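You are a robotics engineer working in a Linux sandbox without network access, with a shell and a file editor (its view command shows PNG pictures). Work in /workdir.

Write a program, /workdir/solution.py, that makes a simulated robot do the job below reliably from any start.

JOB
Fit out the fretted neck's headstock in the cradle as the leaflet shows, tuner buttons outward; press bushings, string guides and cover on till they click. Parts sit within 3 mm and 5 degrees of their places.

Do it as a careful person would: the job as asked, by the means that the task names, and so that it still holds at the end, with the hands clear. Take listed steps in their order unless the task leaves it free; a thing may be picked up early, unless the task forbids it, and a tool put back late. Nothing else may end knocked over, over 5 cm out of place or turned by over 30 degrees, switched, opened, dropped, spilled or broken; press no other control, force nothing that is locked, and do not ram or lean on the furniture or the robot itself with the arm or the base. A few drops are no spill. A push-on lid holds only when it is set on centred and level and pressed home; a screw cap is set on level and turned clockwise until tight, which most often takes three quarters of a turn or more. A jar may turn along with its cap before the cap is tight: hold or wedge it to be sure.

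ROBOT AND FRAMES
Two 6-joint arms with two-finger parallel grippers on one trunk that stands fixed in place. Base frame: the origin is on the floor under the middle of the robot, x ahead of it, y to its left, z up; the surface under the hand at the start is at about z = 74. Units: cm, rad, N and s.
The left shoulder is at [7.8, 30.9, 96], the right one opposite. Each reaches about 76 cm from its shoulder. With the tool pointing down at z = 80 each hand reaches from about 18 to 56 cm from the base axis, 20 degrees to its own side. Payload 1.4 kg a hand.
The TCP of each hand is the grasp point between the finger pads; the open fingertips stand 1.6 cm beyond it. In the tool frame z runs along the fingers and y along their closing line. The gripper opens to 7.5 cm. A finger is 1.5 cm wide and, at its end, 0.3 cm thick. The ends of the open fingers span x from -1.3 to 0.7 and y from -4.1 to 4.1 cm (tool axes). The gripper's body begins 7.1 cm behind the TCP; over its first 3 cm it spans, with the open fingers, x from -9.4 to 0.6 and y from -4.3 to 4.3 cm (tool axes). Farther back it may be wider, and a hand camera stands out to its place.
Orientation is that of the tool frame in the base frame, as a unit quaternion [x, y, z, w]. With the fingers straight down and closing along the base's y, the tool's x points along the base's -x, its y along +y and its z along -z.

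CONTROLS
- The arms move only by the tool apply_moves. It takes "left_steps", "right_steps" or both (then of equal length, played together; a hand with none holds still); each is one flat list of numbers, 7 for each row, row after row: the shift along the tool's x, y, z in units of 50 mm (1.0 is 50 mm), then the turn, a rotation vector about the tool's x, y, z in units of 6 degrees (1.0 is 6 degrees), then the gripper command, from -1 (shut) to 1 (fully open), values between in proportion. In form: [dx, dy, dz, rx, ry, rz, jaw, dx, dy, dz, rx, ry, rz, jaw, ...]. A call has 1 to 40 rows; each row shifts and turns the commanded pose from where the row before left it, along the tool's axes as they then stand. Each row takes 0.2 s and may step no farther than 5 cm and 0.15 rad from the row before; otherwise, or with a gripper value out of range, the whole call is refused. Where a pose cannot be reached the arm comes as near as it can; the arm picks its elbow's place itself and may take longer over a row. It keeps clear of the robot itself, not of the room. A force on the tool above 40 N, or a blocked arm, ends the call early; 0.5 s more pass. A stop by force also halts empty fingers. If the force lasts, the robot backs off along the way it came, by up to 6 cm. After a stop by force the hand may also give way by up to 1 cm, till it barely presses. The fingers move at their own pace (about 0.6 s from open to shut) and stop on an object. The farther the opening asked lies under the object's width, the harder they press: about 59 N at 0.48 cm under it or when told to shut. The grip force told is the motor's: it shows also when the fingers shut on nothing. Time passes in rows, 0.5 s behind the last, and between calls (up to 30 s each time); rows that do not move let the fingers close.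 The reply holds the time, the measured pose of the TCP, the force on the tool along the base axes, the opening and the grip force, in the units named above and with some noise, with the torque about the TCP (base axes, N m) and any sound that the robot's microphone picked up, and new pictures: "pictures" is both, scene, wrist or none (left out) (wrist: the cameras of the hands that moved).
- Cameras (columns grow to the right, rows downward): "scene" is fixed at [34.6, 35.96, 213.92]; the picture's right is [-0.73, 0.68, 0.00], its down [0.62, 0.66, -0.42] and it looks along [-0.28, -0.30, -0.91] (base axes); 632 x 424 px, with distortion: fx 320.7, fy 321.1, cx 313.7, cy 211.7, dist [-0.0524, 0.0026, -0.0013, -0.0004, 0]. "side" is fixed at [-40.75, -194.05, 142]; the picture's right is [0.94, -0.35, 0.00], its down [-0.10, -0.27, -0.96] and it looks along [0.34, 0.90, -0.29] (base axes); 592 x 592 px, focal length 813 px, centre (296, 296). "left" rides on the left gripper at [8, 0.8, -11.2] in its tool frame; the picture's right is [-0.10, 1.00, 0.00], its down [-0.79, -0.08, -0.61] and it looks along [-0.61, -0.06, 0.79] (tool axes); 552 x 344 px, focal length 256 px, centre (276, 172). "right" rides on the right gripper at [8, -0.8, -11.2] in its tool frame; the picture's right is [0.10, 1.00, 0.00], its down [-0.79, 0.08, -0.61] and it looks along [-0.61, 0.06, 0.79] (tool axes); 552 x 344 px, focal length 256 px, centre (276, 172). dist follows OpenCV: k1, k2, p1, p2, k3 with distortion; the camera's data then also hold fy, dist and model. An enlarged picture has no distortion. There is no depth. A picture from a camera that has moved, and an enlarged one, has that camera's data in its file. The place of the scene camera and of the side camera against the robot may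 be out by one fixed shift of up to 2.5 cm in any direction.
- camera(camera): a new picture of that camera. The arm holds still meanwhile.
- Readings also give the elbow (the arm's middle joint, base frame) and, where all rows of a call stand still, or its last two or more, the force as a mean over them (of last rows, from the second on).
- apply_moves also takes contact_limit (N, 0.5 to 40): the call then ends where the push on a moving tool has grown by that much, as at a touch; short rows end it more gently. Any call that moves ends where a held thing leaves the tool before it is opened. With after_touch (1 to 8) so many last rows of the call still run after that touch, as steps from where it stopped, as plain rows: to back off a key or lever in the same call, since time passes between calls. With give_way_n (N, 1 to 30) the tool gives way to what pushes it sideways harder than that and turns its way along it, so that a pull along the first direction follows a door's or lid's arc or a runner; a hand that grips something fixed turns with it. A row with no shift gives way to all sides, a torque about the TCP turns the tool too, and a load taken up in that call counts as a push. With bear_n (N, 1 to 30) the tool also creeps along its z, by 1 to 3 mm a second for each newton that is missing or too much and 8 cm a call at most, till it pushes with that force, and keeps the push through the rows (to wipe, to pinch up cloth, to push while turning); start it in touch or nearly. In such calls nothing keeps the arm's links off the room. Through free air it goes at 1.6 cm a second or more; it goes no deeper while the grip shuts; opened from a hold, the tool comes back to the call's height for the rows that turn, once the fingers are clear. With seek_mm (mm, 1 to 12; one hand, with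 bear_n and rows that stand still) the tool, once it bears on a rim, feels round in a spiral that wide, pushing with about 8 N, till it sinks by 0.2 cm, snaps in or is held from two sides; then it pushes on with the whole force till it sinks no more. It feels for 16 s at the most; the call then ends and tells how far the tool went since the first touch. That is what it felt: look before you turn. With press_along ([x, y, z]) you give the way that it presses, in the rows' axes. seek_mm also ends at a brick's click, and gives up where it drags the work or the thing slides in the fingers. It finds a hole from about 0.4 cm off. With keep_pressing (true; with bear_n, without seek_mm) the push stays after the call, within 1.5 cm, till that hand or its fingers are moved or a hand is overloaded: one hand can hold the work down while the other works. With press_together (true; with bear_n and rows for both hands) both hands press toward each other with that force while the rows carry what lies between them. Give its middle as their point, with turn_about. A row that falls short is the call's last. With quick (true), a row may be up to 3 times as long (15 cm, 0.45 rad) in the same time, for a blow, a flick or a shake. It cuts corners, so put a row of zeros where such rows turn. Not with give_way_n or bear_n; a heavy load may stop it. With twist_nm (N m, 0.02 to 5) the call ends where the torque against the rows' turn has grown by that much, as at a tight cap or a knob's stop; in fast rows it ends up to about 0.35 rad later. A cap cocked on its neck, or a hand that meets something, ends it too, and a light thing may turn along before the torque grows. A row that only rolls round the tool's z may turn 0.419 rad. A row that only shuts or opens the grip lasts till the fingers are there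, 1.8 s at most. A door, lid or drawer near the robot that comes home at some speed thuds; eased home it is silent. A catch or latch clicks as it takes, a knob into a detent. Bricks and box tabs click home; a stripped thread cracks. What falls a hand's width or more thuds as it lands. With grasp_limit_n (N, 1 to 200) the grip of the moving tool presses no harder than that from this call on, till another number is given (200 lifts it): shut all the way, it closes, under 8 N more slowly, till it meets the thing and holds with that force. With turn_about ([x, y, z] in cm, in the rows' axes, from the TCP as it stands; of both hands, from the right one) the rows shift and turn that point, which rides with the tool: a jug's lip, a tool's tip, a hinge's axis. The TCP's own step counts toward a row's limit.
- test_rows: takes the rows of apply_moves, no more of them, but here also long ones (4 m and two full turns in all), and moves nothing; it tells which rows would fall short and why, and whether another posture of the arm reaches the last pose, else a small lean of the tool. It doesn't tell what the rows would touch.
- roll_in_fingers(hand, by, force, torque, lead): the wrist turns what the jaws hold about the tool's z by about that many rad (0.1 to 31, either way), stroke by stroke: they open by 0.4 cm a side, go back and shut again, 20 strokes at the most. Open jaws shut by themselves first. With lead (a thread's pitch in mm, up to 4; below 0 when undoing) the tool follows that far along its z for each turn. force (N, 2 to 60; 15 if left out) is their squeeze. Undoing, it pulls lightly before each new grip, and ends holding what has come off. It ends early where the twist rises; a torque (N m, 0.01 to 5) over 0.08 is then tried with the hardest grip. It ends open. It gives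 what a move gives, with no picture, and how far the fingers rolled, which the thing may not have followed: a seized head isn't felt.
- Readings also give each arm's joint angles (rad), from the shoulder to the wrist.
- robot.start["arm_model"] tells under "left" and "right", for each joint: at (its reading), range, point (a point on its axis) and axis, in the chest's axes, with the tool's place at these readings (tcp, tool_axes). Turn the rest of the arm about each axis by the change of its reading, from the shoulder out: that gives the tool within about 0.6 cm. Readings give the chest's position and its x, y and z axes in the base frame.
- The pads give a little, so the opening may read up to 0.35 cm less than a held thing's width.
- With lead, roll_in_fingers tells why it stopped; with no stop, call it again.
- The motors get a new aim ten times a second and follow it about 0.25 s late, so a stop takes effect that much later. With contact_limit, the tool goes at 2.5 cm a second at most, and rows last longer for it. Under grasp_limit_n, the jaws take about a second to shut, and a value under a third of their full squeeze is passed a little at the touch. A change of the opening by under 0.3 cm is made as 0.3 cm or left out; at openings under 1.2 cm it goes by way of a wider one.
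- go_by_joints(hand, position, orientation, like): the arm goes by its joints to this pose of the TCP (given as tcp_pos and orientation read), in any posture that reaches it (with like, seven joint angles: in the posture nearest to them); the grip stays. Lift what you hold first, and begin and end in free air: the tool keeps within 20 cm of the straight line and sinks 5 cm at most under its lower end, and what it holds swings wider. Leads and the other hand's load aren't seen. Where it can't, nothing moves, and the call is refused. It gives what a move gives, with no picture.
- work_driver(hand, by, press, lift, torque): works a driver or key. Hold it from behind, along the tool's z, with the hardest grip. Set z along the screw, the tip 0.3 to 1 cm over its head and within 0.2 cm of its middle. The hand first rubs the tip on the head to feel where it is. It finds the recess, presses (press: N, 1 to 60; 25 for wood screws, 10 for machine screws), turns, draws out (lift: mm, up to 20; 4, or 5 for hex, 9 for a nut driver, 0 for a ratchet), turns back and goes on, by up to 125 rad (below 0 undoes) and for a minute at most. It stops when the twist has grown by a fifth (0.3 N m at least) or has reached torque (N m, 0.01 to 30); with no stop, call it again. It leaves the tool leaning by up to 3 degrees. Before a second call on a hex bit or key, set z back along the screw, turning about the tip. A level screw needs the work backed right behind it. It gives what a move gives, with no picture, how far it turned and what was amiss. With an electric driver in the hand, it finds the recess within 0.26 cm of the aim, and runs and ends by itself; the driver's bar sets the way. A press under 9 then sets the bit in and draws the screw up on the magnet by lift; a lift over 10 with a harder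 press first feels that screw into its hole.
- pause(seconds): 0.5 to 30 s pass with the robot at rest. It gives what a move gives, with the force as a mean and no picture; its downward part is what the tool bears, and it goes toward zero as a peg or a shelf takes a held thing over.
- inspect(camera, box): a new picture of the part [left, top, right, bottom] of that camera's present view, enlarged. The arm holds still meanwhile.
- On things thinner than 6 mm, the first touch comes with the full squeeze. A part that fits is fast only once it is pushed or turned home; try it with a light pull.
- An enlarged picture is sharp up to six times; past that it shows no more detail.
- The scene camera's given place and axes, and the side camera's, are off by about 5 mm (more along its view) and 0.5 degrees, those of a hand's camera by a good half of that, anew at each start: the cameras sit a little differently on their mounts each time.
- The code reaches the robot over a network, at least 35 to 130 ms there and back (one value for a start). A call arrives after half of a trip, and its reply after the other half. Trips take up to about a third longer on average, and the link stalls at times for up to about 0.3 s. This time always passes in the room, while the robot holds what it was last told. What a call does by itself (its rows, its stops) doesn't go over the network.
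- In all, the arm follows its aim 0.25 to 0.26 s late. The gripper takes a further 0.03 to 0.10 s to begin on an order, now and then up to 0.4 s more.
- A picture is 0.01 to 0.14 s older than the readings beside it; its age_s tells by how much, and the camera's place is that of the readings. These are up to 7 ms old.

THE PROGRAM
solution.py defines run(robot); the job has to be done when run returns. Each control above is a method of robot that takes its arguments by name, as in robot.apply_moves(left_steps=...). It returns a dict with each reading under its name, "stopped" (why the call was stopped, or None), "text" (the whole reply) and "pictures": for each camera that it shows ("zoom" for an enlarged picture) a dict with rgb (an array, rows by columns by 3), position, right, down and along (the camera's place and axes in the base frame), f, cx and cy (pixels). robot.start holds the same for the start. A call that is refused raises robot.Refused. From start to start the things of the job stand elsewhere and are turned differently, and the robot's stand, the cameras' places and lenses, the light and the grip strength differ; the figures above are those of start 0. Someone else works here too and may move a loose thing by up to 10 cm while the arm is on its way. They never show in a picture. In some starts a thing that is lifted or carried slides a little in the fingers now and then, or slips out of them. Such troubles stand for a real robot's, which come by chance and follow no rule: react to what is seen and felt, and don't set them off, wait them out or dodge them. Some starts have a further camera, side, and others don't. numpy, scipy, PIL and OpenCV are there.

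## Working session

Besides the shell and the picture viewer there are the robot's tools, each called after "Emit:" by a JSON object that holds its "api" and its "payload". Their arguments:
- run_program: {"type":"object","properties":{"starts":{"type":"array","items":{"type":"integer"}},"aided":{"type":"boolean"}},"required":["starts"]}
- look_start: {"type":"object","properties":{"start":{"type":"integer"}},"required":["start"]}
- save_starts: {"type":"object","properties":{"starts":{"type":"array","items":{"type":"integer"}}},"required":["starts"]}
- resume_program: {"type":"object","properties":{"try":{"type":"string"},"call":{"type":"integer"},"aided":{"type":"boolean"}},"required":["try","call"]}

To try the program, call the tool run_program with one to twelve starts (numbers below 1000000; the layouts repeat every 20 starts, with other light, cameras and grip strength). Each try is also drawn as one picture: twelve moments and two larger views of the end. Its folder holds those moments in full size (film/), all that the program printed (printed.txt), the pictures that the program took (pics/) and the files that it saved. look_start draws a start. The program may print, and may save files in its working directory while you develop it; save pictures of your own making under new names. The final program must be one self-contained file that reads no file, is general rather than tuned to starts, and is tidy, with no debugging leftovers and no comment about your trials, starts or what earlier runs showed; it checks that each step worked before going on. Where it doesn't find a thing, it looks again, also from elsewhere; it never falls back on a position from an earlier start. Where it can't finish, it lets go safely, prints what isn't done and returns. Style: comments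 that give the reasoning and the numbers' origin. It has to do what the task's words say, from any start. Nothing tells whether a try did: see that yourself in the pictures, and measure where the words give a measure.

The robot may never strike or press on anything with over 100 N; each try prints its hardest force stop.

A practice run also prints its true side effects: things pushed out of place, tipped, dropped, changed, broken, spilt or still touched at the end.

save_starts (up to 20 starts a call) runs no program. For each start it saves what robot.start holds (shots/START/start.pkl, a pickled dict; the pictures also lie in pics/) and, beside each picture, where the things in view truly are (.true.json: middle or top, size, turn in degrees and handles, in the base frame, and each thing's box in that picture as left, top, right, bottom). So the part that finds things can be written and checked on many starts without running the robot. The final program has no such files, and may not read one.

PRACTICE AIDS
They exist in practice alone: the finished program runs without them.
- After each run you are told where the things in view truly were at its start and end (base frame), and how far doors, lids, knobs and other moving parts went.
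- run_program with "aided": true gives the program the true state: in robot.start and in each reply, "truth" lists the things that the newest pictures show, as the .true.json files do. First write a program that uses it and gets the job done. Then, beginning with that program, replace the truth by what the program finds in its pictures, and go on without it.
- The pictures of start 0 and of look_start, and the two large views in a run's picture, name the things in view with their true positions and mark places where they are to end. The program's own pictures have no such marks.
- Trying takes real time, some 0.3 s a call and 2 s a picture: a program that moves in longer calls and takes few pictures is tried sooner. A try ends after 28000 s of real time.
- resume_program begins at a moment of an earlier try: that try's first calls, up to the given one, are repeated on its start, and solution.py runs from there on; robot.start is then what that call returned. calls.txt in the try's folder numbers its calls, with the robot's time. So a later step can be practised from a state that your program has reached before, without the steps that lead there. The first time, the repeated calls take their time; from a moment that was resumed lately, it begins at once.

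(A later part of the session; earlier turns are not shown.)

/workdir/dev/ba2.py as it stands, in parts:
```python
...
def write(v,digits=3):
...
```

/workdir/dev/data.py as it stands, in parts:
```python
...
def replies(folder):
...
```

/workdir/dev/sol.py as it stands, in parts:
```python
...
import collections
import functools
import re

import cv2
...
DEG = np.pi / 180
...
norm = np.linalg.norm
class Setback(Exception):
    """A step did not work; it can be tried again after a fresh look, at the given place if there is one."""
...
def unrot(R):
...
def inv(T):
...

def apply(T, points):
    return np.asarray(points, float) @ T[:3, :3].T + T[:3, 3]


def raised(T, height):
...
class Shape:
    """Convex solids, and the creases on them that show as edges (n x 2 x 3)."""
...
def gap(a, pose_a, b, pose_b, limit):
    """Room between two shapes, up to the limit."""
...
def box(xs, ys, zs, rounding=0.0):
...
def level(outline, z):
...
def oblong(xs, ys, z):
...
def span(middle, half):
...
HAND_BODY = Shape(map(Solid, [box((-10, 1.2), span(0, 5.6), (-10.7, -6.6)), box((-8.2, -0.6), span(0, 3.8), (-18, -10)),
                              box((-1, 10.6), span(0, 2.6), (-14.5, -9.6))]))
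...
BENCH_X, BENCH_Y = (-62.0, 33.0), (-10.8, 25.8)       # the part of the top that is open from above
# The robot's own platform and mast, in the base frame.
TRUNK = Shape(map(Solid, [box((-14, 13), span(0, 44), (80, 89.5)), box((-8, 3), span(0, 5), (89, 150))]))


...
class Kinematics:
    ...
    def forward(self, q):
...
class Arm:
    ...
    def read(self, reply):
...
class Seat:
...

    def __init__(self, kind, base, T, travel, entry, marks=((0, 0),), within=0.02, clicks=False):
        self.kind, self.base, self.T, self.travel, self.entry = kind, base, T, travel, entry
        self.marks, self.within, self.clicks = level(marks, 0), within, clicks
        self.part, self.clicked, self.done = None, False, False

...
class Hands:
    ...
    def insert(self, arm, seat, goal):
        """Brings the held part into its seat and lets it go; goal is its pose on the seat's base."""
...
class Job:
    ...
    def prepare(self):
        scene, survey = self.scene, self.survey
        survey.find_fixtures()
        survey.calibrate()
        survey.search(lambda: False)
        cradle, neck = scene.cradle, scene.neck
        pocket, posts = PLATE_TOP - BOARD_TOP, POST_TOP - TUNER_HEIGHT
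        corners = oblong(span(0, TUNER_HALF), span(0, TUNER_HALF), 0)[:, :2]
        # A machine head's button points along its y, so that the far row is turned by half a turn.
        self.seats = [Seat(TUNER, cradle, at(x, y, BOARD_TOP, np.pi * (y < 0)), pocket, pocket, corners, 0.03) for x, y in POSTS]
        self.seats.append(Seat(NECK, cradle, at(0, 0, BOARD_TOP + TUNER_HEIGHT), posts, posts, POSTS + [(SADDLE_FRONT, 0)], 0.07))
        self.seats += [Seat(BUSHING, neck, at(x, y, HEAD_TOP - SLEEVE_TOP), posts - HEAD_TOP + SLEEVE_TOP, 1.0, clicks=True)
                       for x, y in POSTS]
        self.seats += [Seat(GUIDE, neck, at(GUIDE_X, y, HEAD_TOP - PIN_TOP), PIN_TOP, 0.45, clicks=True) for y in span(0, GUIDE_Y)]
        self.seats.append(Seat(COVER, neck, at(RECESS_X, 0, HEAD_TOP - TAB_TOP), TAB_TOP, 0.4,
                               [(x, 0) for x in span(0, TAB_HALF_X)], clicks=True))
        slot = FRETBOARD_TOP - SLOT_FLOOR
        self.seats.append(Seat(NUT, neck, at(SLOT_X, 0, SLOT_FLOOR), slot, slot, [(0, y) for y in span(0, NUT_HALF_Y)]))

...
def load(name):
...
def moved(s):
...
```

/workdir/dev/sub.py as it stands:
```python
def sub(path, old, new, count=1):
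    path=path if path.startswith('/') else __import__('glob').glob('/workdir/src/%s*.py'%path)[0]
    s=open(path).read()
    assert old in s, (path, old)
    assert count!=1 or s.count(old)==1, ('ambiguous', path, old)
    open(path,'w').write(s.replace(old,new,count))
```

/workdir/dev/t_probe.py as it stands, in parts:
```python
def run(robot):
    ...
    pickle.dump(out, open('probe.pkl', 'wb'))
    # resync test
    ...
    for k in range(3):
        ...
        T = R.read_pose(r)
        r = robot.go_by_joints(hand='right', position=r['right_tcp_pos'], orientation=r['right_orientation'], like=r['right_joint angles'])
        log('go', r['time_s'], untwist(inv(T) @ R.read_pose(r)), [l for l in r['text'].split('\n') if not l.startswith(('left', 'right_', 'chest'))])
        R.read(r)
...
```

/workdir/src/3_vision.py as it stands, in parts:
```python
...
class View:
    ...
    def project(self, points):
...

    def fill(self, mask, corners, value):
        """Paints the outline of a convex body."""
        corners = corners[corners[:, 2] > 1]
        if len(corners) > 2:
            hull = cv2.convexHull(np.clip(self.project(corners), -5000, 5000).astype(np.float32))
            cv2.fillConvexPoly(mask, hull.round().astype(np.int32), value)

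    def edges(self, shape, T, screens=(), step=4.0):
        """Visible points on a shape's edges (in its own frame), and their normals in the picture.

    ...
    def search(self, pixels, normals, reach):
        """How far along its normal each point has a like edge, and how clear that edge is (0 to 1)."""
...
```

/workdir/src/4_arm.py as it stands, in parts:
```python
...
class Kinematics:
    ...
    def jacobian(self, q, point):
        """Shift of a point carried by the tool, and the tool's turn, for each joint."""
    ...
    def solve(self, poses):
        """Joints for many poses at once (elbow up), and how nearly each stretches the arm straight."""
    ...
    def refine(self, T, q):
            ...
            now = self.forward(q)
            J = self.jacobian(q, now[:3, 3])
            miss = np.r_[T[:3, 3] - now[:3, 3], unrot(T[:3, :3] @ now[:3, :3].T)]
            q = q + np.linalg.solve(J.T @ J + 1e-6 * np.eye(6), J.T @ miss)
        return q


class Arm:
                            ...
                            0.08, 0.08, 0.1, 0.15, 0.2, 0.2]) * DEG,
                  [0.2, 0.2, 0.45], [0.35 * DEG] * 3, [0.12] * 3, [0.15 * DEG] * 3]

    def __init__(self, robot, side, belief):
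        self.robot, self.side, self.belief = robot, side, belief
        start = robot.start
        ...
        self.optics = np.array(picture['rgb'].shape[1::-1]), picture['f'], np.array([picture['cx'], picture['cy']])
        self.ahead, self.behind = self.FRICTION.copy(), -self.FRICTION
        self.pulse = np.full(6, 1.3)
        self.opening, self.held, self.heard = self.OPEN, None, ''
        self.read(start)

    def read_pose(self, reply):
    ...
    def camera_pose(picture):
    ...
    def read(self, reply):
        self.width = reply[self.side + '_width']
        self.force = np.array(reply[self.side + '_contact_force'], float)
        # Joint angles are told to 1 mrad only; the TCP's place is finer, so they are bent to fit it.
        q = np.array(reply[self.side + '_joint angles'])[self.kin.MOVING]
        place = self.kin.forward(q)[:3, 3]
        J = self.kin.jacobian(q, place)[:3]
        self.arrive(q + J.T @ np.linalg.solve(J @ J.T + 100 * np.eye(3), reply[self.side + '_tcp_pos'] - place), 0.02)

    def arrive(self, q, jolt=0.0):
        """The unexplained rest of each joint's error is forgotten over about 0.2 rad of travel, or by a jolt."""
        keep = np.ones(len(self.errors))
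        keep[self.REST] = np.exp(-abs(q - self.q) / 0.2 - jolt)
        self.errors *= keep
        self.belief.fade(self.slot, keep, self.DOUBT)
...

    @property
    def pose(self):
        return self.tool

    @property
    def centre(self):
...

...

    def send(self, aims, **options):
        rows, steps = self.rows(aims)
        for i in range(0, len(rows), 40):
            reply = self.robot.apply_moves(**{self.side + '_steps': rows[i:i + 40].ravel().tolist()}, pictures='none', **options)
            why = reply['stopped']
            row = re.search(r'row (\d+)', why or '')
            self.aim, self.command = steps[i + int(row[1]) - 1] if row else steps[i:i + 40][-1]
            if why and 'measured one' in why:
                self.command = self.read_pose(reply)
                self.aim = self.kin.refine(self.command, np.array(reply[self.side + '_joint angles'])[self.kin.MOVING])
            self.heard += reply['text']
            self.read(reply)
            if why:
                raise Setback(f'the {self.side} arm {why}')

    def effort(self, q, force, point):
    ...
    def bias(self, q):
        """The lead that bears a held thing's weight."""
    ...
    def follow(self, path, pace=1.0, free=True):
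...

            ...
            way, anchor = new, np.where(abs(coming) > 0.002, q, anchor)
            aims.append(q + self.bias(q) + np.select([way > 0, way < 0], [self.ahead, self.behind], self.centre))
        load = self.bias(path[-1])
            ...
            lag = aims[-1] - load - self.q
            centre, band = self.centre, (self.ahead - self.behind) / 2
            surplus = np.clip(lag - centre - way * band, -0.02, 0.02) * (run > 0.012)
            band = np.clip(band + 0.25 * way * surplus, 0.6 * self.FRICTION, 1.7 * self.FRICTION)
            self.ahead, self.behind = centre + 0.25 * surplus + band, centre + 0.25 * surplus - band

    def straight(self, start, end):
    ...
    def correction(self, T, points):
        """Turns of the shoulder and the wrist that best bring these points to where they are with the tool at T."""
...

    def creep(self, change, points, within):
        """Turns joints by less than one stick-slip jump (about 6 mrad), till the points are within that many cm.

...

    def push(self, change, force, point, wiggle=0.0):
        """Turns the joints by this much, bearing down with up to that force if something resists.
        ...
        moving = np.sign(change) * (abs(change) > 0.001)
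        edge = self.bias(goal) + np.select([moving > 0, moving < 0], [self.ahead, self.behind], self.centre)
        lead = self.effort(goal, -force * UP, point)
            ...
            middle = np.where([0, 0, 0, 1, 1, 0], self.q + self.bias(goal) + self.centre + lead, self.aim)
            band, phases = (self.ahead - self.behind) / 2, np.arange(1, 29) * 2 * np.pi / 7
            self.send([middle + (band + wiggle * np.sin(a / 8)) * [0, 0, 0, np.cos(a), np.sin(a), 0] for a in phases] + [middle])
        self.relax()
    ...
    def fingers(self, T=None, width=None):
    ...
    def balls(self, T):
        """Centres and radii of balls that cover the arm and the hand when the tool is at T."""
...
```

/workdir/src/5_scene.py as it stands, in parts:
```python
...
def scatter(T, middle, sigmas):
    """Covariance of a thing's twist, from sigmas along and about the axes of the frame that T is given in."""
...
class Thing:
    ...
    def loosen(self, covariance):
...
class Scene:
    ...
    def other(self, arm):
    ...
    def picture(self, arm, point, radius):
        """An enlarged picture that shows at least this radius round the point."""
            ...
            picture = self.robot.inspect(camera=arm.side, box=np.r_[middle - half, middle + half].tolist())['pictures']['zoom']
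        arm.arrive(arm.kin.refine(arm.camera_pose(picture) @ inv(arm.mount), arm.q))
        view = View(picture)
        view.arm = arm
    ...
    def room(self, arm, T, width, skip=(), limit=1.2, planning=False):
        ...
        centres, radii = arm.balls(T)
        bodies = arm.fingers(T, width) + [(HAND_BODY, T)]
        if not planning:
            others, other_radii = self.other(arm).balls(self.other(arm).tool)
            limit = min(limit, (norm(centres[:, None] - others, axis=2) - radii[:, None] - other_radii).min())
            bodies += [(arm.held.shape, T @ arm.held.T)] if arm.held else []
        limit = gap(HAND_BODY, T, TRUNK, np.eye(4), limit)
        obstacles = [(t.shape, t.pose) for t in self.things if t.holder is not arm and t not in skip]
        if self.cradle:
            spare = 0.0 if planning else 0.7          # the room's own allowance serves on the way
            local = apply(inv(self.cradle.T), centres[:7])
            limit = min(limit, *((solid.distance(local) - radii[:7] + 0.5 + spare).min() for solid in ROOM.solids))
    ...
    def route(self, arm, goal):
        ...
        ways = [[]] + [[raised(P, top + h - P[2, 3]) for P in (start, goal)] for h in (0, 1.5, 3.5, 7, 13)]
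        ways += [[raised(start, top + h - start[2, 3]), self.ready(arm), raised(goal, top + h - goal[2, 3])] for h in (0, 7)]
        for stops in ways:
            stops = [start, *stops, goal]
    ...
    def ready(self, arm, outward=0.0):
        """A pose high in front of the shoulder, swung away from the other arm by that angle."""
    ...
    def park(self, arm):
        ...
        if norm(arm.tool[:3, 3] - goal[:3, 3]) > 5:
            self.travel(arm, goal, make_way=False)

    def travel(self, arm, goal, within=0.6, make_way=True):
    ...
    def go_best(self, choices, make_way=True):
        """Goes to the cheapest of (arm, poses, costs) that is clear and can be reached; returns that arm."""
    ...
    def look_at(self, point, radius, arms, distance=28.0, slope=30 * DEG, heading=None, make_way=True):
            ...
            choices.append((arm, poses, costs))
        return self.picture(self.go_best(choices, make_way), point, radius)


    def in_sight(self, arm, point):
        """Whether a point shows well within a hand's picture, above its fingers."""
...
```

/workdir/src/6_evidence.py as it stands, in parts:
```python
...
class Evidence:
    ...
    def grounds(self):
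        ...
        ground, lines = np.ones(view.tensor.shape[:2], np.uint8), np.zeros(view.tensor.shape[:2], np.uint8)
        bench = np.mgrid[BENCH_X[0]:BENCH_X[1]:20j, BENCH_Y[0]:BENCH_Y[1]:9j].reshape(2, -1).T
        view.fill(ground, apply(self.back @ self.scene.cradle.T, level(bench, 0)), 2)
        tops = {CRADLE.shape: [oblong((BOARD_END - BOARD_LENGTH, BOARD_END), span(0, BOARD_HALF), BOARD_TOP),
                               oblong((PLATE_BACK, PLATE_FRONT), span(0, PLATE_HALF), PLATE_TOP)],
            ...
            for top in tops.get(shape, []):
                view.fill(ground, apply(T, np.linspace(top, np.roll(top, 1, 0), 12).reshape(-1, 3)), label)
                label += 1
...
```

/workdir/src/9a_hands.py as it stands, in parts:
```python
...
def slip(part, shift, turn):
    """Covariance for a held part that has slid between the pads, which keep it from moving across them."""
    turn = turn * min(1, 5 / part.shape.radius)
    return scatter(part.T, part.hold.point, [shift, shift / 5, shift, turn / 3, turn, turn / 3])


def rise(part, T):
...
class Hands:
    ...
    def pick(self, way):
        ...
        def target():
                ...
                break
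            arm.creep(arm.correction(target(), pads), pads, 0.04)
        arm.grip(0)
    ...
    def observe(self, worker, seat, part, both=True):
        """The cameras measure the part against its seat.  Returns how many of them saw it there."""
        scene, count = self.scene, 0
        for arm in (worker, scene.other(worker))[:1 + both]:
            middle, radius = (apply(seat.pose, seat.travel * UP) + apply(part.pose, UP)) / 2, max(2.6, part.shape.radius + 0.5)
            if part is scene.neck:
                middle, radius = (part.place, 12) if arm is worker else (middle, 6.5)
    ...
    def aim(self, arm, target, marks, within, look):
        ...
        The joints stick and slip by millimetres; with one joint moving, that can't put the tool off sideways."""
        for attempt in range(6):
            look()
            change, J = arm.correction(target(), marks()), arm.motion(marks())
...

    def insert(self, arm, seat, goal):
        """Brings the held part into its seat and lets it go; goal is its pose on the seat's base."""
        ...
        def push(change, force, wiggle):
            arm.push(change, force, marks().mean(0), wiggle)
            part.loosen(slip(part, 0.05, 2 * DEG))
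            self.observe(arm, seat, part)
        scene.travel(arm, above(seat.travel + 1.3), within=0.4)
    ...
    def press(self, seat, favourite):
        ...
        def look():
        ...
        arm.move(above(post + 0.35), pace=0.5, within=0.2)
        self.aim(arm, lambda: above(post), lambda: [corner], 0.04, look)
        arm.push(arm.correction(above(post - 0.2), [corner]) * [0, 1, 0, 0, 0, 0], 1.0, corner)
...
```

```bash
cd /workdir && python3 - <<'E'
import sys; sys.path.insert(0,'dev')
from data import *
np.set_printoptions(precision=6, suppress=True, linewidth=200)
R=replies('runs/017_start3')
for c,name,kw,r in R[200:204]:
    print(c,name,list(r.keys()), r['text'][:300])
d=load('runs/017_start3/snap/076.pkl'); print({k:v for k,v in d['picture'].items() if k!='rgb'})
np.set_printoptions(precision=1, suppress=True, linewidth=200)
J=load(sorted(glob.glob('runs/017_start3/ck/*.pkl'))[0]); arms={a.side:a for a in J.scene.arms}
byc={c:r for c,n,kw,r in R}
for f in sorted(glob.glob('runs/017_start3/snap/*.pkl'))[66:112]:
    d=load(f); a=d['arm']; c=d['call']; k=c
    if a.side!='right': continue
    while 'right_tcp_pos' not in byc[k]: k-=1
    r=byc[k]; qp=a.q.copy(); Tp=a.kin.forward(qp); a.read(r)
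    raw=np.array(r['right_joint angles'])[a.kin.MOVING]
    print(c,k,'pic-read',(qp-a.q)*1000,'pic-raw',(qp-raw)*1000,'tcp',(Tp[:3,3]-r['right_tcp_pos'])*100)
E
```

```text
201 inspect ['stopped', 'text', '5.40 times; it has an f, cx and cy of its own', 'truth'] 5.40 times; it has an f, cx and cy of its own
202 apply_moves ['stopped', 'text', 'time_s', 'left_tcp_pos', 'left_orientation', 'left_contact_force', 'left_moment', 'left_width', 'left_finger_force', 'left_joint angles', 'left_elbow', 'right_tcp_pos', 'right_orientation', 'right_contact_force', 'right_moment', 'right_width', 'right_finger_force', 'right_joint angles', 'right_elbow', "right joints allow a turn about the tool's z of", 'chest position', 'chest axes', 'truth'] time_s: 274.7
left_tcp_pos: [40.55, 4.4, 90.46]
left_orientation: [0.246, 0.895, -0.13, 0.349]
left_contact_force: [-0.2, 0.6, -2.2]
left_moment: [-0.01, -0.04, 0.0]
left_width: 1.18
left_finger_force: 0.1
left_joint angles: [0.63, 0.187, 0.0, 2.079, 0.113, 1.573, 0.093]
left_elbow: [11.6, 25.91, 12
203 inspect ['stopped', 'text', '2.98 times; it has an f, cx and cy of its own', 'truth'] 2.98 times; it has an f, cx and cy of its own
204 inspect ['stopped', 'text', '5.44 times; it has an f, cx and cy of its own', 'truth'] 5.44 times; it has an f, cx and cy of its own
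{'position': array([41.71, -9.85, 88.51]), 'right': array([-0.6383,  0.7667, -0.069 ]), 'down': array([0.3919, 0.4008, 0.8281]), 'along': array([ 0.6625,  0.5015, -0.5564]), 'f': 762.0, 'cx': 263.5, 'cy': 339.5, 'age_s': 0.037}
173 172 pic-read [-0.5  0.1  1.7 -1.9 -0.3 -1.4] pic-raw [-0.1 -0.4  2.2 -1.2 -0.4 -1.4] tcp [ 1.4 -2.1 -4.3]
175 174 pic-read [-1.2  1.2 -0.2 -1.3 -0.6 -1.3] pic-raw [-0.6  1.3 -0.4 -1.5 -0.8 -1.2] tcp [ 5.  -2.1 -4.3]
177 176 pic-read [-1.  -1.1  3.  -3.2  0.2 -0.1] pic-raw [-0.4 -1.6  3.1 -2.9 -0.  -0. ] tcp [ 3.2 -4.  -1.9]
186 185 pic-read [-1.2 -0.3  2.5 -2.4 -1.3 -0.3] pic-raw [-1.2 -1.   1.7 -2.8 -1.3 -0.2] tcp [ 0.8 -4.6 -4.7]
191 190 pic-read [-1.2 -0.1  1.7 -2.1 -0.9 -1.7] pic-raw [-0.7 -0.3  1.  -2.7 -1.1 -1.6] tcp [ 3.2 -4.  -2.9]
194 193 pic-read [-1.3  0.1  2.4 -3.4 -0.4 -0. ] pic-raw [-0.4 -1.1  2.6 -2.6 -0.6 -0. ] tcp [ 4.5 -3.7 -6.1]
200 199 pic-read [-1.4 -0.3  1.3 -1.7 -2.  -0.4] pic-raw [-2.2  0.8  1.2 -2.4 -1.8 -0.5] tcp [ 2.5 -3.2 -1.5]
203 202 pic-read [-0.8 -0.6  1.4 -1.4 -0.1 -0.4] pic-raw [-0.3  0.2  1.5 -1.7 -0.2 -0.4] tcp [ 2.1 -3.7 -0.3]
211 210 pic-read [-1.7  1.7 -0.8 -1.2 -1.3 -1. ] pic-raw [-1.1  2.2 -0.1 -0.7 -1.5 -0.9] tcp [ 6.2 -4.7 -5.7]
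223 222 pic-read [-1.2 -0.8  3.4 -3.1 -2.  -0.5] pic-raw [-1.7  0.1  2.9 -4.1 -1.8 -0.5] tcp [-0.2 -3.4 -4.4]
232 231 pic-read [-0.8  1.1 -0.9 -0.6 -0.9 -0.1] pic-raw [-0.1  1.5 -0.8 -0.7 -1.1 -0.1] tcp [ 3.6 -1.5 -2.9]
245 244 pic-read [-1.8  0.1  1.2 -1.8 -2.  -1.4] pic-raw [-1.9  0.9  1.7 -1.7 -2.  -1.4] tcp [ 3.9 -5.4 -3.2]
249 248 pic-read [-1.2  0.7  0.3 -0.9 -1.4 -1.9] pic-raw [-0.9  0.2  0.6 -0.3 -1.5 -1.9] tcp [ 2.9 -3.7 -3.9]
253 252 pic-read [-1.3  0.4  0.9 -1.6 -1.2 -2.5] pic-raw [-0.9  1.2  0.6 -2.4 -1.3 -2.5] tcp [ 3.5 -5.  -3.7]
260 259 pic-read [-0.9 -0.5  2.9 -2.2 -0.8 -1.2] pic-raw [-0.2 -0.2  3.9 -1.2 -1.  -1.1] tcp [ 1.7 -2.9 -5.2]
261 259 pic-read [-0.9 -0.5  2.9 -2.2 -0.9 -1.2] pic-raw [-0.3 -0.2  3.9 -1.2 -1.1 -1.1] tcp [ 1.6 -2.9 -5.3]
265 264 pic-read [-0.9  0.2  2.  -2.7 -1.4 -1.5] pic-raw [-1.2 -0.7  2.  -2.2 -1.3 -1.5] tcp [ 2.  -2.4 -5.7]
267 266 pic-read [-1.1  0.5  0.9 -2.2 -1.7 -0.6] pic-raw [-1.7  0.7  1.1 -2.1 -1.5 -0.7] tcp [ 3.2 -1.8 -3.9]
269 268 pic-read [-1.1  0.4  1.4 -2.1 -1.1 -0.5] pic-raw [-2.  -1.1  1.2 -1.6 -0.8 -0.6] tcp [ 2.1 -3.  -5.3]
272 271 pic-read [-0.9  1.3  0.8 -2.2 -1.   0.1] pic-raw [-1.4  1.3  0.5 -2.5 -0.9  0. ] tcp [ 1.9 -2.1 -7.2]
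275 274 pic-read [-1.1  0.4  6.7 -2.7 -1.  -1.6] pic-raw [-1.7 -0.   6.5 -2.7 -0.8 -1.6] tcp [-11.  -12.5 -20.5]
278 277 pic-read [-1.5  0.8  0.1 -1.6 -1.5 -0.9] pic-raw [-0.5  1.2 -0.1 -1.9 -1.8 -0.8] tcp [ 5.  -3.9 -3. ]
281 280 pic-read [-1.7 -0.4  2.5 -3.8 -2.5 -1. ] pic-raw [-2.3 -0.8  2.5 -3.6 -2.3 -1. ] tcp [ 4.  -3.7 -3.7]
293 292 pic-read [-1.8  0.5 -0.7 -0.2 -1.6 -0.6] pic-raw [-1.3  0.4 -1.1 -0.5 -1.8 -0.6] tcp [ 5.1 -5.2 -0.6]
296 295 pic-read [-1.6  0.6 -0.2 -1.4 -2.3 -1.8] pic-raw [-1.9  0.6  0.7 -0.5 -2.2 -1.8] tcp [ 5.6 -2.6 -2.1]
300 299 pic-read [-1.6  1.  -0.1 -1.4 -1.3 -2. ] pic-raw [-1.3  0.4 -1.  -2.  -1.4 -2. ] tcp [ 5.1 -4.9 -4.1]
305 304 pic-read [-1.7 -0.   0.9 -2.  -1.5 -1.4] pic-raw [-1.7  0.4  1.  -2.1 -1.4 -1.4] tcp [ 5.3 -4.8 -1.3]
312 311 pic-read [-1.9  0.2  1.7 -2.6 -1.2 -1.9] pic-raw [-3.1 -0.3  2.1 -1.9 -0.8 -2. ] tcp [ 5.2 -6.6 -4.8]
325 324 pic-read [-1.8 -0.   1.4 -2.2 -2.3 -1.1] pic-raw [-2.3 -0.6  1.8 -1.6 -2.1 -1.1] tcp [ 3.8 -4.5 -3.1]
```

```bash
cd /workdir && python3 - <<'E'
import sys; sys.path.insert(0,'dev')
from data import *
R=replies('runs/017_start3')
for c,name,kw,r in R[201:248]:
    if name=='apply_moves': print(c,r['right_joint angles'],r['right_tcp_pos'],r['right_orientation'],'|',r['left_joint angles'],r['left_tcp_pos'])
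E
```

```text
202 [0.553, 0.979, 0.0, 1.075, 0.759, 1.592, -0.058] [50.54, -3.19, 80.46] [-0.295, 0.941, 0.03, 0.161] | [0.63, 0.187, 0.0, 2.079, 0.113, 1.573, 0.093] [40.55, 4.4, 90.46]
205 [0.553, 0.981, 0.0, 1.073, 0.757, 1.587, -0.058] [50.55, -3.12, 80.47] [-0.296, 0.941, 0.033, 0.161] | [0.63, 0.187, 0.0, 2.079, 0.113, 1.573, 0.093] [40.56, 4.4, 90.47]
206 [0.553, 0.981, 0.0, 1.073, 0.757, 1.583, -0.058] [50.53, -3.04, 80.48] [-0.296, 0.941, 0.035, 0.16] | [0.63, 0.187, 0.0, 2.079, 0.113, 1.573, 0.093] [40.57, 4.4, 90.48]
207 [0.553, 0.981, 0.0, 1.073, 0.757, 1.583, -0.058] [50.53, -2.99, 80.5] [-0.296, 0.941, 0.035, 0.161] | [0.63, 0.187, 0.0, 2.079, 0.113, 1.573, 0.093] [40.54, 4.38, 90.5]
208 [0.553, 0.981, 0.0, 1.073, 0.747, 1.581, -0.058] [50.73, -2.87, 80.54] [-0.295, 0.94, 0.036, 0.166] | [0.63, 0.187, 0.0, 2.079, 0.113, 1.573, 0.093] [40.54, 4.38, 90.5]
209 [0.555, 0.981, 0.0, 1.073, 0.754, 1.583, -0.058] [50.56, -2.94, 80.51] [-0.296, 0.941, 0.035, 0.162] | [0.63, 0.187, 0.0, 2.077, 0.113, 1.573, 0.093] [40.55, 4.37, 90.51]
210 [0.555, 0.979, 0.0, 1.073, 0.75, 1.583, -0.058] [50.61, -2.84, 80.54] [-0.296, 0.94, 0.035, 0.165] | [0.63, 0.187, 0.0, 2.077, 0.113, 1.573, 0.093] [40.55, 4.37, 90.52]
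213 [0.555, 0.979, 0.0, 1.073, 0.756, 1.58, -0.061] [50.52, -2.9, 80.51] [-0.298, 0.94, 0.036, 0.162] | [0.63, 0.187, 0.0, 2.077, 0.113, 1.573, 0.093] [40.56, 4.37, 90.53]
214 [0.553, 0.981, 0.0, 1.072, 0.754, 1.58, -0.065] [50.6, -2.92, 80.54] [-0.299, 0.94, 0.036, 0.163] | [0.63, 0.187, 0.0, 2.077, 0.113, 1.573, 0.093] [40.56, 4.36, 90.54]
215 [0.555, 0.981, 0.0, 1.072, 0.754, 1.581, -0.065] [50.58, -2.89, 80.55] [-0.3, 0.939, 0.036, 0.163] | [0.63, 0.187, 0.0, 2.077, 0.113, 1.573, 0.093] [40.57, 4.36, 90.54]
216 [0.555, 0.979, 0.0, 1.072, 0.754, 1.581, -0.065] [50.56, -2.87, 80.54] [-0.3, 0.939, 0.035, 0.163] | [0.63, 0.187, 0.0, 2.077, 0.113, 1.573, 0.093] [40.57, 4.36, 90.55]
217 [0.555, 0.981, 0.0, 1.072, 0.754, 1.581, -0.065] [50.57, -2.87, 80.54] [-0.3, 0.939, 0.035, 0.163] | [0.63, 0.187, 0.0, 2.077, 0.113, 1.573, 0.093] [40.57, 4.34, 90.56]
218 [0.557, 0.979, 0.0, 1.072, 0.75, 1.581, -0.065] [50.66, -2.79, 80.59] [-0.3, 0.939, 0.036, 0.165] | [0.63, 0.187, 0.0, 2.077, 0.113, 1.573, 0.093] [40.58, 4.34, 90.57]
219 [0.557, 0.981, 0.0, 1.072, 0.759, 1.581, -0.065] [50.47, -2.9, 80.54] [-0.3, 0.94, 0.035, 0.161] | [0.63, 0.187, 0.0, 2.077, 0.113, 1.573, 0.093] [40.58, 4.34, 90.57]
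220 [0.557, 0.979, 0.0, 1.072, 0.752, 1.581, -0.065] [50.59, -2.81, 80.58] [-0.3, 0.939, 0.036, 0.165] | [0.63, 0.187, 0.0, 2.077, 0.113, 1.573, 0.093] [40.58, 4.34, 90.58]
221 [0.555, 0.979, 0.0, 1.072, 0.756, 1.58, -0.065] [50.57, -2.86, 80.57] [-0.3, 0.939, 0.036, 0.163] | [0.63, 0.187, 0.0, 2.077, 0.113, 1.573, 0.093] [40.59, 4.33, 90.59]
222 [0.555, 0.979, 0.0, 1.072, 0.754, 1.58, -0.065] [50.64, -2.88, 80.57] [-0.3, 0.939, 0.036, 0.163] | [0.63, 0.187, 0.0, 2.075, 0.113, 1.573, 0.093] [40.59, 4.33, 90.59]
225 [0.553, 0.981, 0.0, 1.072, 0.756, 1.58, -0.073] [50.63, -2.95, 80.58] [-0.303, 0.938, 0.035, 0.163] | [0.63, 0.185, 0.0, 2.075, 0.113, 1.573, 0.093] [40.59, 4.32, 90.6]
226 [0.555, 0.979, 0.0, 1.072, 0.756, 1.581, -0.075] [50.62, -2.91, 80.59] [-0.304, 0.938, 0.034, 0.163] | [0.63, 0.185, 0.0, 2.075, 0.113, 1.573, 0.093] [40.6, 4.32, 90.61]
227 [0.557, 0.981, 0.0, 1.07, 0.756, 1.581, -0.073] [50.61, -2.86, 80.59] [-0.305, 0.938, 0.035, 0.163] | [0.63, 0.185, 0.0, 2.075, 0.113, 1.573, 0.093] [40.6, 4.32, 90.61]
228 [0.557, 0.981, 0.0, 1.07, 0.756, 1.581, -0.075] [50.62, -2.86, 80.6] [-0.305, 0.937, 0.035, 0.164] | [0.63, 0.185, 0.0, 2.075, 0.113, 1.573, 0.093] [40.59, 4.33, 90.64]
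229 [0.555, 0.981, 0.0, 1.07, 0.756, 1.581, -0.075] [50.63, -2.86, 80.61] [-0.305, 0.937, 0.035, 0.164] | [0.63, 0.185, 0.0, 2.075, 0.113, 1.573, 0.093] [40.6, 4.33, 90.64]
230 [0.555, 0.979, 0.0, 1.07, 0.756, 1.581, -0.075] [50.64, -2.86, 80.62] [-0.305, 0.937, 0.035, 0.164] | [0.63, 0.185, 0.0, 2.075, 0.115, 1.573, 0.093] [40.6, 4.32, 90.65]
231 [0.555, 0.979, 0.0, 1.07, 0.754, 1.581, -0.075] [50.66, -2.85, 80.64] [-0.304, 0.938, 0.035, 0.165] | [0.63, 0.185, 0.0, 2.075, 0.115, 1.573, 0.093] [40.6, 4.32, 90.65]
234 [0.555, 0.979, 0.0, 1.07, 0.761, 1.576, -0.082] [50.49, -2.92, 80.6] [-0.309, 0.937, 0.036, 0.161] | [0.63, 0.185, 0.0, 2.075, 0.115, 1.573, 0.093] [40.61, 4.32, 90.66]
235 [0.555, 0.981, 0.0, 1.068, 0.761, 1.58, -0.082] [50.54, -2.98, 80.6] [-0.308, 0.937, 0.035, 0.162] | [0.63, 0.185, 0.0, 2.075, 0.115, 1.573, 0.093] [40.61, 4.32, 90.67]
236 [0.555, 0.979, 0.0, 1.07, 0.757, 1.58, -0.082] [50.61, -2.92, 80.64] [-0.308, 0.937, 0.035, 0.163] | [0.63, 0.185, 0.0, 2.075, 0.115, 1.573, 0.093] [40.61, 4.32, 90.67]
237 [0.555, 0.979, 0.0, 1.07, 0.764, 1.58, -0.082] [50.47, -3.03, 80.6] [-0.309, 0.937, 0.034, 0.16] | [0.63, 0.185, 0.0, 2.075, 0.115, 1.573, 0.093] [40.61, 4.31, 90.68]
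238 [0.555, 0.979, 0.0, 1.07, 0.757, 1.576, -0.082] [50.59, -2.86, 80.62] [-0.308, 0.936, 0.036, 0.163] | [0.63, 0.185, 0.0, 2.075, 0.115, 1.573, 0.093] [40.62, 4.31, 90.68]
239 [0.555, 0.979, 0.0, 1.068, 0.763, 1.578, -0.082] [50.51, -2.93, 80.6] [-0.309, 0.937, 0.035, 0.161] | [0.63, 0.185, 0.0, 2.073, 0.115, 1.573, 0.093] [40.62, 4.31, 90.69]
240 [0.557, 0.979, 0.0, 1.07, 0.761, 1.578, -0.082] [50.48, -2.89, 80.61] [-0.309, 0.937, 0.035, 0.161] | [0.63, 0.185, 0.0, 2.073, 0.115, 1.573, 0.093] [40.62, 4.31, 90.69]
241 [0.557, 0.979, 0.0, 1.07, 0.761, 1.578, -0.082] [50.48, -2.88, 80.64] [-0.309, 0.937, 0.035, 0.161] | [0.63, 0.185, 0.0, 2.073, 0.115, 1.573, 0.093] [40.64, 4.32, 90.69]
242 [0.557, 0.979, 0.0, 1.07, 0.761, 1.578, -0.082] [50.48, -2.87, 80.65] [-0.309, 0.937, 0.035, 0.161] | [0.63, 0.185, 0.0, 2.073, 0.115, 1.573, 0.093] [40.65, 4.31, 90.69]
243 [0.557, 0.979, 0.0, 1.07, 0.759, 1.578, -0.082] [50.55, -2.82, 80.65] [-0.309, 0.936, 0.035, 0.163] | [0.63, 0.185, 0.0, 2.073, 0.115, 1.573, 0.093] [40.65, 4.31, 90.69]
244 [0.557, 0.979, 0.0, 1.068, 0.759, 1.578, -0.082] [50.55, -2.83, 80.64] [-0.309, 0.936, 0.036, 0.163] | [0.63, 0.185, 0.0, 2.073, 0.115, 1.573, 0.093] [40.65, 4.31, 90.7]
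247 [0.555, 0.998, 0.0, 1.066, 0.756, 1.578, -0.082] [50.5, -2.99, 79.81] [-0.309, 0.938, 0.034, 0.156] | [0.63, 0.185, 0.0, 2.073, 0.115, 1.573, 0.093] [40.65, 4.31, 90.71]
248 [0.553, 0.997, 0.0, 1.066, 0.754, 1.578, -0.082] [50.57, -3.04, 79.88] [-0.308, 0.938, 0.034, 0.158] | [0.63, 0.185, 0.0, 2.073, 0.115, 1.573, 0.093] [40.65, 4.3, 90.71]
```

```bash
cd /workdir/dev && cat > /tmp/fix1.py <<'E'
from sub import sub
# --- arm
sub('4', """        self.pulse = np.full(6, 1.3)
        self.opening, self.held, self.heard = self.OPEN, None, ''
""", """        self.pulse, self.skew = np.full((2, 6), 1.3), np.zeros(6)
        self.opening, self.held, self.heard, self.lost = self.OPEN, None, '', False
""")
sub('4', """        self.width = reply[self.side + '_width']
        self.force = np.array(reply[self.side + '_contact_force'], float)
        # Joint angles are told to 1 mrad only; the TCP's place is finer, so they are bent to fit it.
        q = np.array(reply[self.side + '_joint angles'])[self.kin.MOVING]
        place = self.kin.forward(q)[:3, 3]
        J = self.kin.jacobian(q, place)[:3]
        self.arrive(q + J.T @ np.linalg.solve(J @ J.T + 100 * np.eye(3), reply[self.side + '_tcp_pos'] - place), 0.02)

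    def arrive(self, q, jolt=0.0):
        \"\"\"The unexplained rest of each joint's error is forgotten over about 0.2 rad of travel, or by a jolt.\"\"\"
        keep = np.ones(len(self.errors))
        keep[self.REST] = np.exp(-abs(q - self.q) / 0.2 - jolt)
""", """        self.reply, self.fresh, self.width = reply, True, reply[self.side + '_width']
        # Joint angles come in ticks of 2 mrad, so they are bent to fit the TCP's pose, which is as
        # good as that in its turn and, at 0.1 mm, much finer in its place.
        q, told = np.array(reply[self.side + '_joint angles'])[self.kin.MOVING], self.read_pose(reply)
        weight = np.repeat([0.05, 1], 3)
        J = weight[:, None] * self.kin.jacobian(q, told[:3, 3])
        miss = weight * difference(self.kin.forward(q), told)
        self.arrive(q + np.linalg.solve(J.T @ J + np.eye(6), J.T @ miss) + self.skew, 0.02)

    def read_picture(self, picture):
        \"\"\"A picture tells where its camera was; the readings are shifted to agree with that on average.\"\"\"
        q = self.kin.refine(self.camera_pose(picture) @ inv(self.mount), self.q)
        self.skew += 0.3 * self.fresh * np.clip(q - self.q, -0.003, 0.003)
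        self.fresh = False
        self.arrive(q)

    def arrive(self, q, jolt=0.0):
        \"\"\"The unexplained rest of each joint's error is forgotten as the joint turns, or by a jolt.\"\"\"
        keep = np.ones(len(self.errors))
        keep[self.REST] = np.exp(-abs(q - self.q) / self.MEMORY - jolt)
""")
sub('4', """                  [0.2, 0.2, 0.45], [0.35 * DEG] * 3, [0.12] * 3, [0.15 * DEG] * 3]
""", """                  [0.2, 0.2, 0.45], [0.35 * DEG] * 3, [0.12] * 3, [0.15 * DEG] * 3]
    # The turn over which a rest is lost.  No weight takes up the first joint's play, so it floats in it.
    MEMORY = np.array([0.008, 0.2, 0.2, 0.2, 0.1, 0.1])
""")
sub('4', """            J = self.jacobian(q, now[:3, 3])
            miss = np.r_[T[:3, 3] - now[:3, 3], unrot(T[:3, :3] @ now[:3, :3].T)]
            q = q + np.linalg.solve(J.T @ J + 1e-6 * np.eye(6), J.T @ miss)
""", """            J = self.jacobian(q, now[:3, 3])
            q = q + np.linalg.solve(J.T @ J + 1e-6 * np.eye(6), J.T @ difference(now, T))
""")
sub('1', """def apply(T, points):""", """def difference(A, B):
    \"\"\"Shift and turn from A to B, along the axes of the frame they are given in.\"\"\"
    return np.r_[B[:3, 3] - A[:3, 3], unrot(B[:3, :3] @ A[:3, :3].T)]


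def apply(T, points):""")
sub('4', """    def send(self, aims, **options):
        rows, steps = self.rows(aims)
""", """    def rejoin(self):
        \"\"\"Takes the measured pose for the commanded one; after a row that fell short, a move to it makes that true.\"\"\"
        side, reply = self.side, self.reply
        self.command = self.read_pose(reply)
        self.aim = self.kin.refine(self.command, self.q)
        if self.lost:
            with contextlib.suppress(self.robot.Refused):
                self.read(self.robot.go_by_joints(hand=side, position=reply[side + '_tcp_pos'],
                                                  orientation=reply[side + '_orientation'], like=reply[side + '_joint angles']))
                self.lost = False

    def send(self, aims, **options):
        if self.lost:
            self.rejoin()
        rows, steps = self.rows(aims)
""")
sub('4', """            why = reply['stopped']
            row = re.search(r'row (\\d+)', why or '')
            self.aim, self.command = steps[i + int(row[1]) - 1] if row else steps[i:i + 40][-1]
            if why and 'measured one' in why:
                self.command = self.read_pose(reply)
                self.aim = self.kin.refine(self.command, np.array(reply[self.side + '_joint angles'])[self.kin.MOVING])
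            self.heard += reply['text']
            self.read(reply)
            if why:
                raise Setback(f'the {self.side} arm {why}')
""", """            self.aim, self.command = steps[i:i + 40][-1]
            self.heard += reply['text']
            self.read(reply)
            if reply['stopped'] or 'out of reach' in reply['text']:
                self.lost = 'measured one' not in (reply['stopped'] or '')
                self.rejoin()
                raise Setback(f"the {self.side} arm {reply['stopped'] or 'fell short'}")
""")
sub('1', "import functools\nimport re\n", "import contextlib\nimport functools\n")
sub('4', """            centre, band = self.centre, (self.ahead - self.behind) / 2
            surplus = np.clip(lag - centre - way * band, -0.02, 0.02) * (run > 0.012)
            band = np.clip(band + 0.25 * way * surplus, 0.6 * self.FRICTION, 1.7 * self.FRICTION)
            self.ahead, self.behind = centre + 0.25 * surplus + band, centre + 0.25 * surplus - band
""", """            if (abs(lag - self.centre) > 3 * self.FRICTION + 0.03).any():
                raise Setback(f'something holds the {self.side} arm back')
            surplus = np.clip(lag - self.centre - way * self.band, -0.02, 0.02) * (run > 0.012)
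            self.band = np.clip(self.band + 0.25 * way * surplus, 0.6 * self.FRICTION, 1.7 * self.FRICTION)
            self.centre = np.clip(self.centre + 0.25 * surplus, -self.FRICTION, self.FRICTION)
""")
sub('4', """        self.ahead, self.behind = self.FRICTION.copy(), -self.FRICTION
""", """        self.centre, self.band = np.zeros(6), self.FRICTION      # a joint stays put while its lag is within these
""")
sub('4', """    @property
    def centre(self):
        return (self.ahead + self.behind) / 2

""", "")
sub('4', "np.select([way > 0, way < 0], [self.ahead, self.behind], self.centre))", "self.centre + way * self.band)")
sub('4', "np.select([moving > 0, moving < 0], [self.ahead, self.behind], self.centre)", "self.centre + moving * self.band")
sub('4', """            band, phases = (self.ahead - self.behind) / 2, np.arange(1, 29) * 2 * np.pi / 7
            self.send([middle + (band + wiggle""", """            phases = np.arange(1, 29) * 2 * np.pi / 7
            self.send([middle + (self.band + wiggle""")
s=open('/workdir/src/4_arm.py').read()
a=s.index("    def creep("); b=s.index("    def push(")
s=s[:a]+'''    def creep(self, wanted, points, within):
        """Makes the small turns that wanted() gives, till the points are within that many cm.  Returns whether it moved.

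        A joint that is led steadily jumps by some 6 mrad; a command that passes its friction for a single
        row moves it by less.  How far it must pass is learned for each joint and direction."""
        motion = self.motion(points)
        for count in range(8):
            left, before = wanted(), self.q
            if norm(motion @ left, axis=1).mean() < within * (0.7 if count else 1):
                return count > 0
            shares = norm(motion * left, axis=1).mean(0)
            active = shares >= min(0.5 * within, shares.max())
            each = (left > 0).astype(int), np.arange(6)
            rest = self.q + self.bias(self.q) + self.centre
            self.send([rest + active * np.sign(left) * (self.pulse[each] * self.band + 1.5 * np.minimum(abs(left), 0.015)), rest])
            done = (self.q - before) / np.where(active, left, 1)
            self.pulse[each] += active * np.select([done < 0.3, done < 0.6, done > 1.3], [0.15, 0.05, -0.2], 0)
            self.pulse = np.clip(self.pulse, 0.6, 3.5)
        return True

'''+s[b:]
open('/workdir/src/4_arm.py','w').write(s)
sub('5', "        arm.arrive(arm.kin.refine(arm.camera_pose(picture) @ inv(arm.mount), arm.q))\n", "        arm.read_picture(picture)\n")
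# --- hands
sub('9a', "arm.creep(arm.correction(target(), pads), pads, 0.04)", "arm.creep(lambda: arm.correction(target(), pads), pads, 0.08)")
s=open('/workdir/src/9a_hands.py').read()
a=s.index("        for attempt in range(6):\n            look()"); b=s.index("    def insert(")
s=s[:a]+'''        def wanted():
            change = arm.correction(target(), marks())
            slope = -arm.motion(marks())[:, 2, 1].mean()
            change[1] -= np.clip(change[1], 0.1 / slope, 0.7 / slope)
            return change
        for attempt in range(5):
            look()
            if not arm.creep(wanted, marks(), within * (1 + 0.25 * attempt)):
                return

'''+s[b:]
open('/workdir/src/9a_hands.py','w').write(s)
sub('9a', """        scene, count = self.scene, 0
""", """        scene, count = self.scene, 0
        if part is worker.held:
            part.loosen(slip(part, 0.04, 2 * DEG))
""")
sub('9a', """            part.loosen(slip(part, 0.05, 2 * DEG))
            self.observe""", """            self.observe""")
sub('9a', """    turn = turn * min(1, 5 / part.shape.radius)
    return scatter(part.T, part.hold.point, [shift, shift / 5, shift, turn / 3, turn, turn / 3])
""", """    turn = turn * min(1, 5 / part.shape.radius)
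    spin = np.diag([0, 0, 0, 0, 0, turn ** 2 * (part.hold.axis is None)])         # held by a round post, it can roll
    return scatter(part.T, part.hold.point, [shift, shift / 5, shift, turn / 3, turn, turn / 3]) + spin
""")
sub('9b', "corners, 0.03)", "corners, 0.05)")
sub('8', "within=0.02, clicks", "within=0.035, clicks")
sub('9a', "lambda: [corner], 0.04, look)", "lambda: [corner], 0.06, look)")
# --- vision
s=open('/workdir/src/3_vision.py').read()
a=s.index("    def fill("); b=s.index("    def edges(")
s=s[:a]+'''    def fill(self, mask, corners, value):
        """Paints the outline of a convex body, as far as it lies before the camera."""
        front, behind = corners[corners[:, 2] > 1], corners[corners[:, 2] <= 1][:, None]
        cuts = behind + (front - behind) * (1 - behind[..., 2:]) / (front[:, 2:] - behind[..., 2:])
        if len(front):
            pixels = self.project(np.vstack([front, cuts.reshape(-1, 3)]))
            cv2.fillConvexPoly(mask, cv2.convexHull(pixels.round().astype(np.int32)), value)

'''+s[b:]
open('/workdir/src/3_vision.py','w').write(s)
sub('6', """        bench = np.mgrid[BENCH_X[0]:BENCH_X[1]:20j, BENCH_Y[0]:BENCH_Y[1]:9j].reshape(2, -1).T
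        view.fill(ground, apply(self.back @ self.scene.cradle.T, level(bench, 0)), 2)
""", """        view.fill(ground, apply(self.back @ self.scene.cradle.T, oblong(BENCH_X, BENCH_Y, 0)), 2)
""")
sub('6', "apply(T, np.linspace(top, np.roll(top, 1, 0), 12).reshape(-1, 3)), label)", "apply(T, top), label)")
# --- scene
sub('2', """# The robot's own platform and mast, in the base frame.
TRUNK = Shape(map(Solid, [box((-14, 13), span(0, 44), (80, 89.5)), box((-8, 3), span(0, 5), (89, 150))]))
""", """# The robot's own platform and mast (lowest and highest corners in the base frame), and how far it keeps
# the middles of the gripper's body and of the camera from them.
TRUNK, TRUNK_GAPS = np.array([[(-14, -44, 80), (13, 44, 89.5)], [(-8, -5, 89), (3, 5, 150)]]), np.array([9.7, 6.0])
""")
sub('5', """        bodies = arm.fingers(T, width) + [(HAND_BODY, T)]
        if not planning:
            others, other_radii = self.other(arm).balls(self.other(arm).tool)
            limit = min(limit, (norm(centres[:, None] - others, axis=2) - radii[:, None] - other_radii).min())
""", """        bodies = arm.fingers(T, width) + [(HAND_BODY, T)]
        spare = 0.0 if planning else 0.7              # the trunk's and the room's own allowances serve on the way
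        if not planning:
            others, other_radii = self.other(arm).balls(self.other(arm).tool)
            limit = min(limit, (norm(centres[:, None] - others, axis=2) - radii[:, None] - other_radii).min() - 0.5)
""")
sub('5', """        limit = gap(HAND_BODY, T, TRUNK, np.eye(4), limit)
""", """        for low, high in TRUNK:
            near = centres[[10, 12]]
            limit = min(limit, (norm(near - np.clip(near, low, high), axis=1) - TRUNK_GAPS).min() + spare)
""")
sub('5', """            spare = 0.0 if planning else 0.7          # the room's own allowance serves on the way
""", "")
sub('5', """        ways += [[raised(start, top + h - start[2, 3]), self.ready(arm), raised(goal, top + h - goal[2, 3])] for h in (0, 7)]
""", """        ways += [[raised(start, h), raised(goal, h)] for h in (4, 8)]
        ways += [[raised(start, a), self.ready(arm), raised(goal, b)] for a, b in ((8, 8), (8, 0), (0, 8), (3, 3), (0, 0))]
""")
sub('5', """        return self.picture(self.go_best(choices, make_way), point, radius)


""", """        return self.picture(self.go_best(choices, make_way), point, radius)

""")
sub('5', """make_way=False)""" + "\n", "make_way=False)\n", count=9)
E
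python3 /tmp/fix1.py; tail -c 200 ../src/5_scene.py | od -c | tail -3; head -c 100 ../src/6_evidence.py; grep -n "ahead\|behind" ../src/4_arm.py; grep -n "\.force" ../src/*.py hooks*.py
```

```text
0000260       *       D   E   G   ,       m   a   k   e   _   w   a   y
0000300   =   F   a   l   s   e   )  \n
0000310


# ----------------------------------------------------------------------------- finding things

de97:        self.ahead, self.behind = self.FRICTION.copy(), -self.FRICTION
153:        return (self.ahead + self.behind) / 2
245:            aims.append(q + self.bias(q) + np.select([way > 0, way < 0], [self.ahead, self.behind], self.centre))
250:            centre, band = self.centre, (self.ahead - self.behind) / 2
253:            self.ahead, self.behind = centre + 0.25 * surplus + band, centre + 0.25 * surplus - band
299:            height = self.pulse * (self.ahead - self.behind) / 2 + 1.5 * np.minimum(abs(left), 0.015)
311:        edge = self.bias(goal) + np.select([moving > 0, moving < 0], [self.ahead, self.behind], self.centre)
320:            band, phases = (self.ahead - self.behind) / 2, np.arange(1, 29) * 2 * np.pi / 7
../src/4_arm.py:111:        self.force = np.array(reply[self.side + '_contact_force'], float)
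hooks2.py:64:wrap(Arm, 'bear', q_before, lambda r, s, force, point: log('    bear', force, moved(s), 'F', s.force, 'CLICK' if 'click' in s.heard else ''))Traceback (most recent call last):
  File "/tmp/fix1.py", line 1, in <module>
    from sub import sub
ModuleNotFoundError: No module named 'sub'
```

```bash
cd /workdir/dev && git -C /workdir status >/dev/null 2>&1 || (cd /workdir && git init -q . && printf 'runs/\nshots/\nstart*/\nv/\n__pycache__/\n*.pkl\n' > .gitignore && git add -A >/dev/null 2>&1 && git -c user.name=a -c user.email=a@b commit -qm first); PYTHONPATH=. python3 /tmp/fix1.py; grep -n "ahead\|behind" ../src/4_arm.py; git -C /workdir status --short | head
```

```text
bash: git: command not found
bash: git: command not found
```

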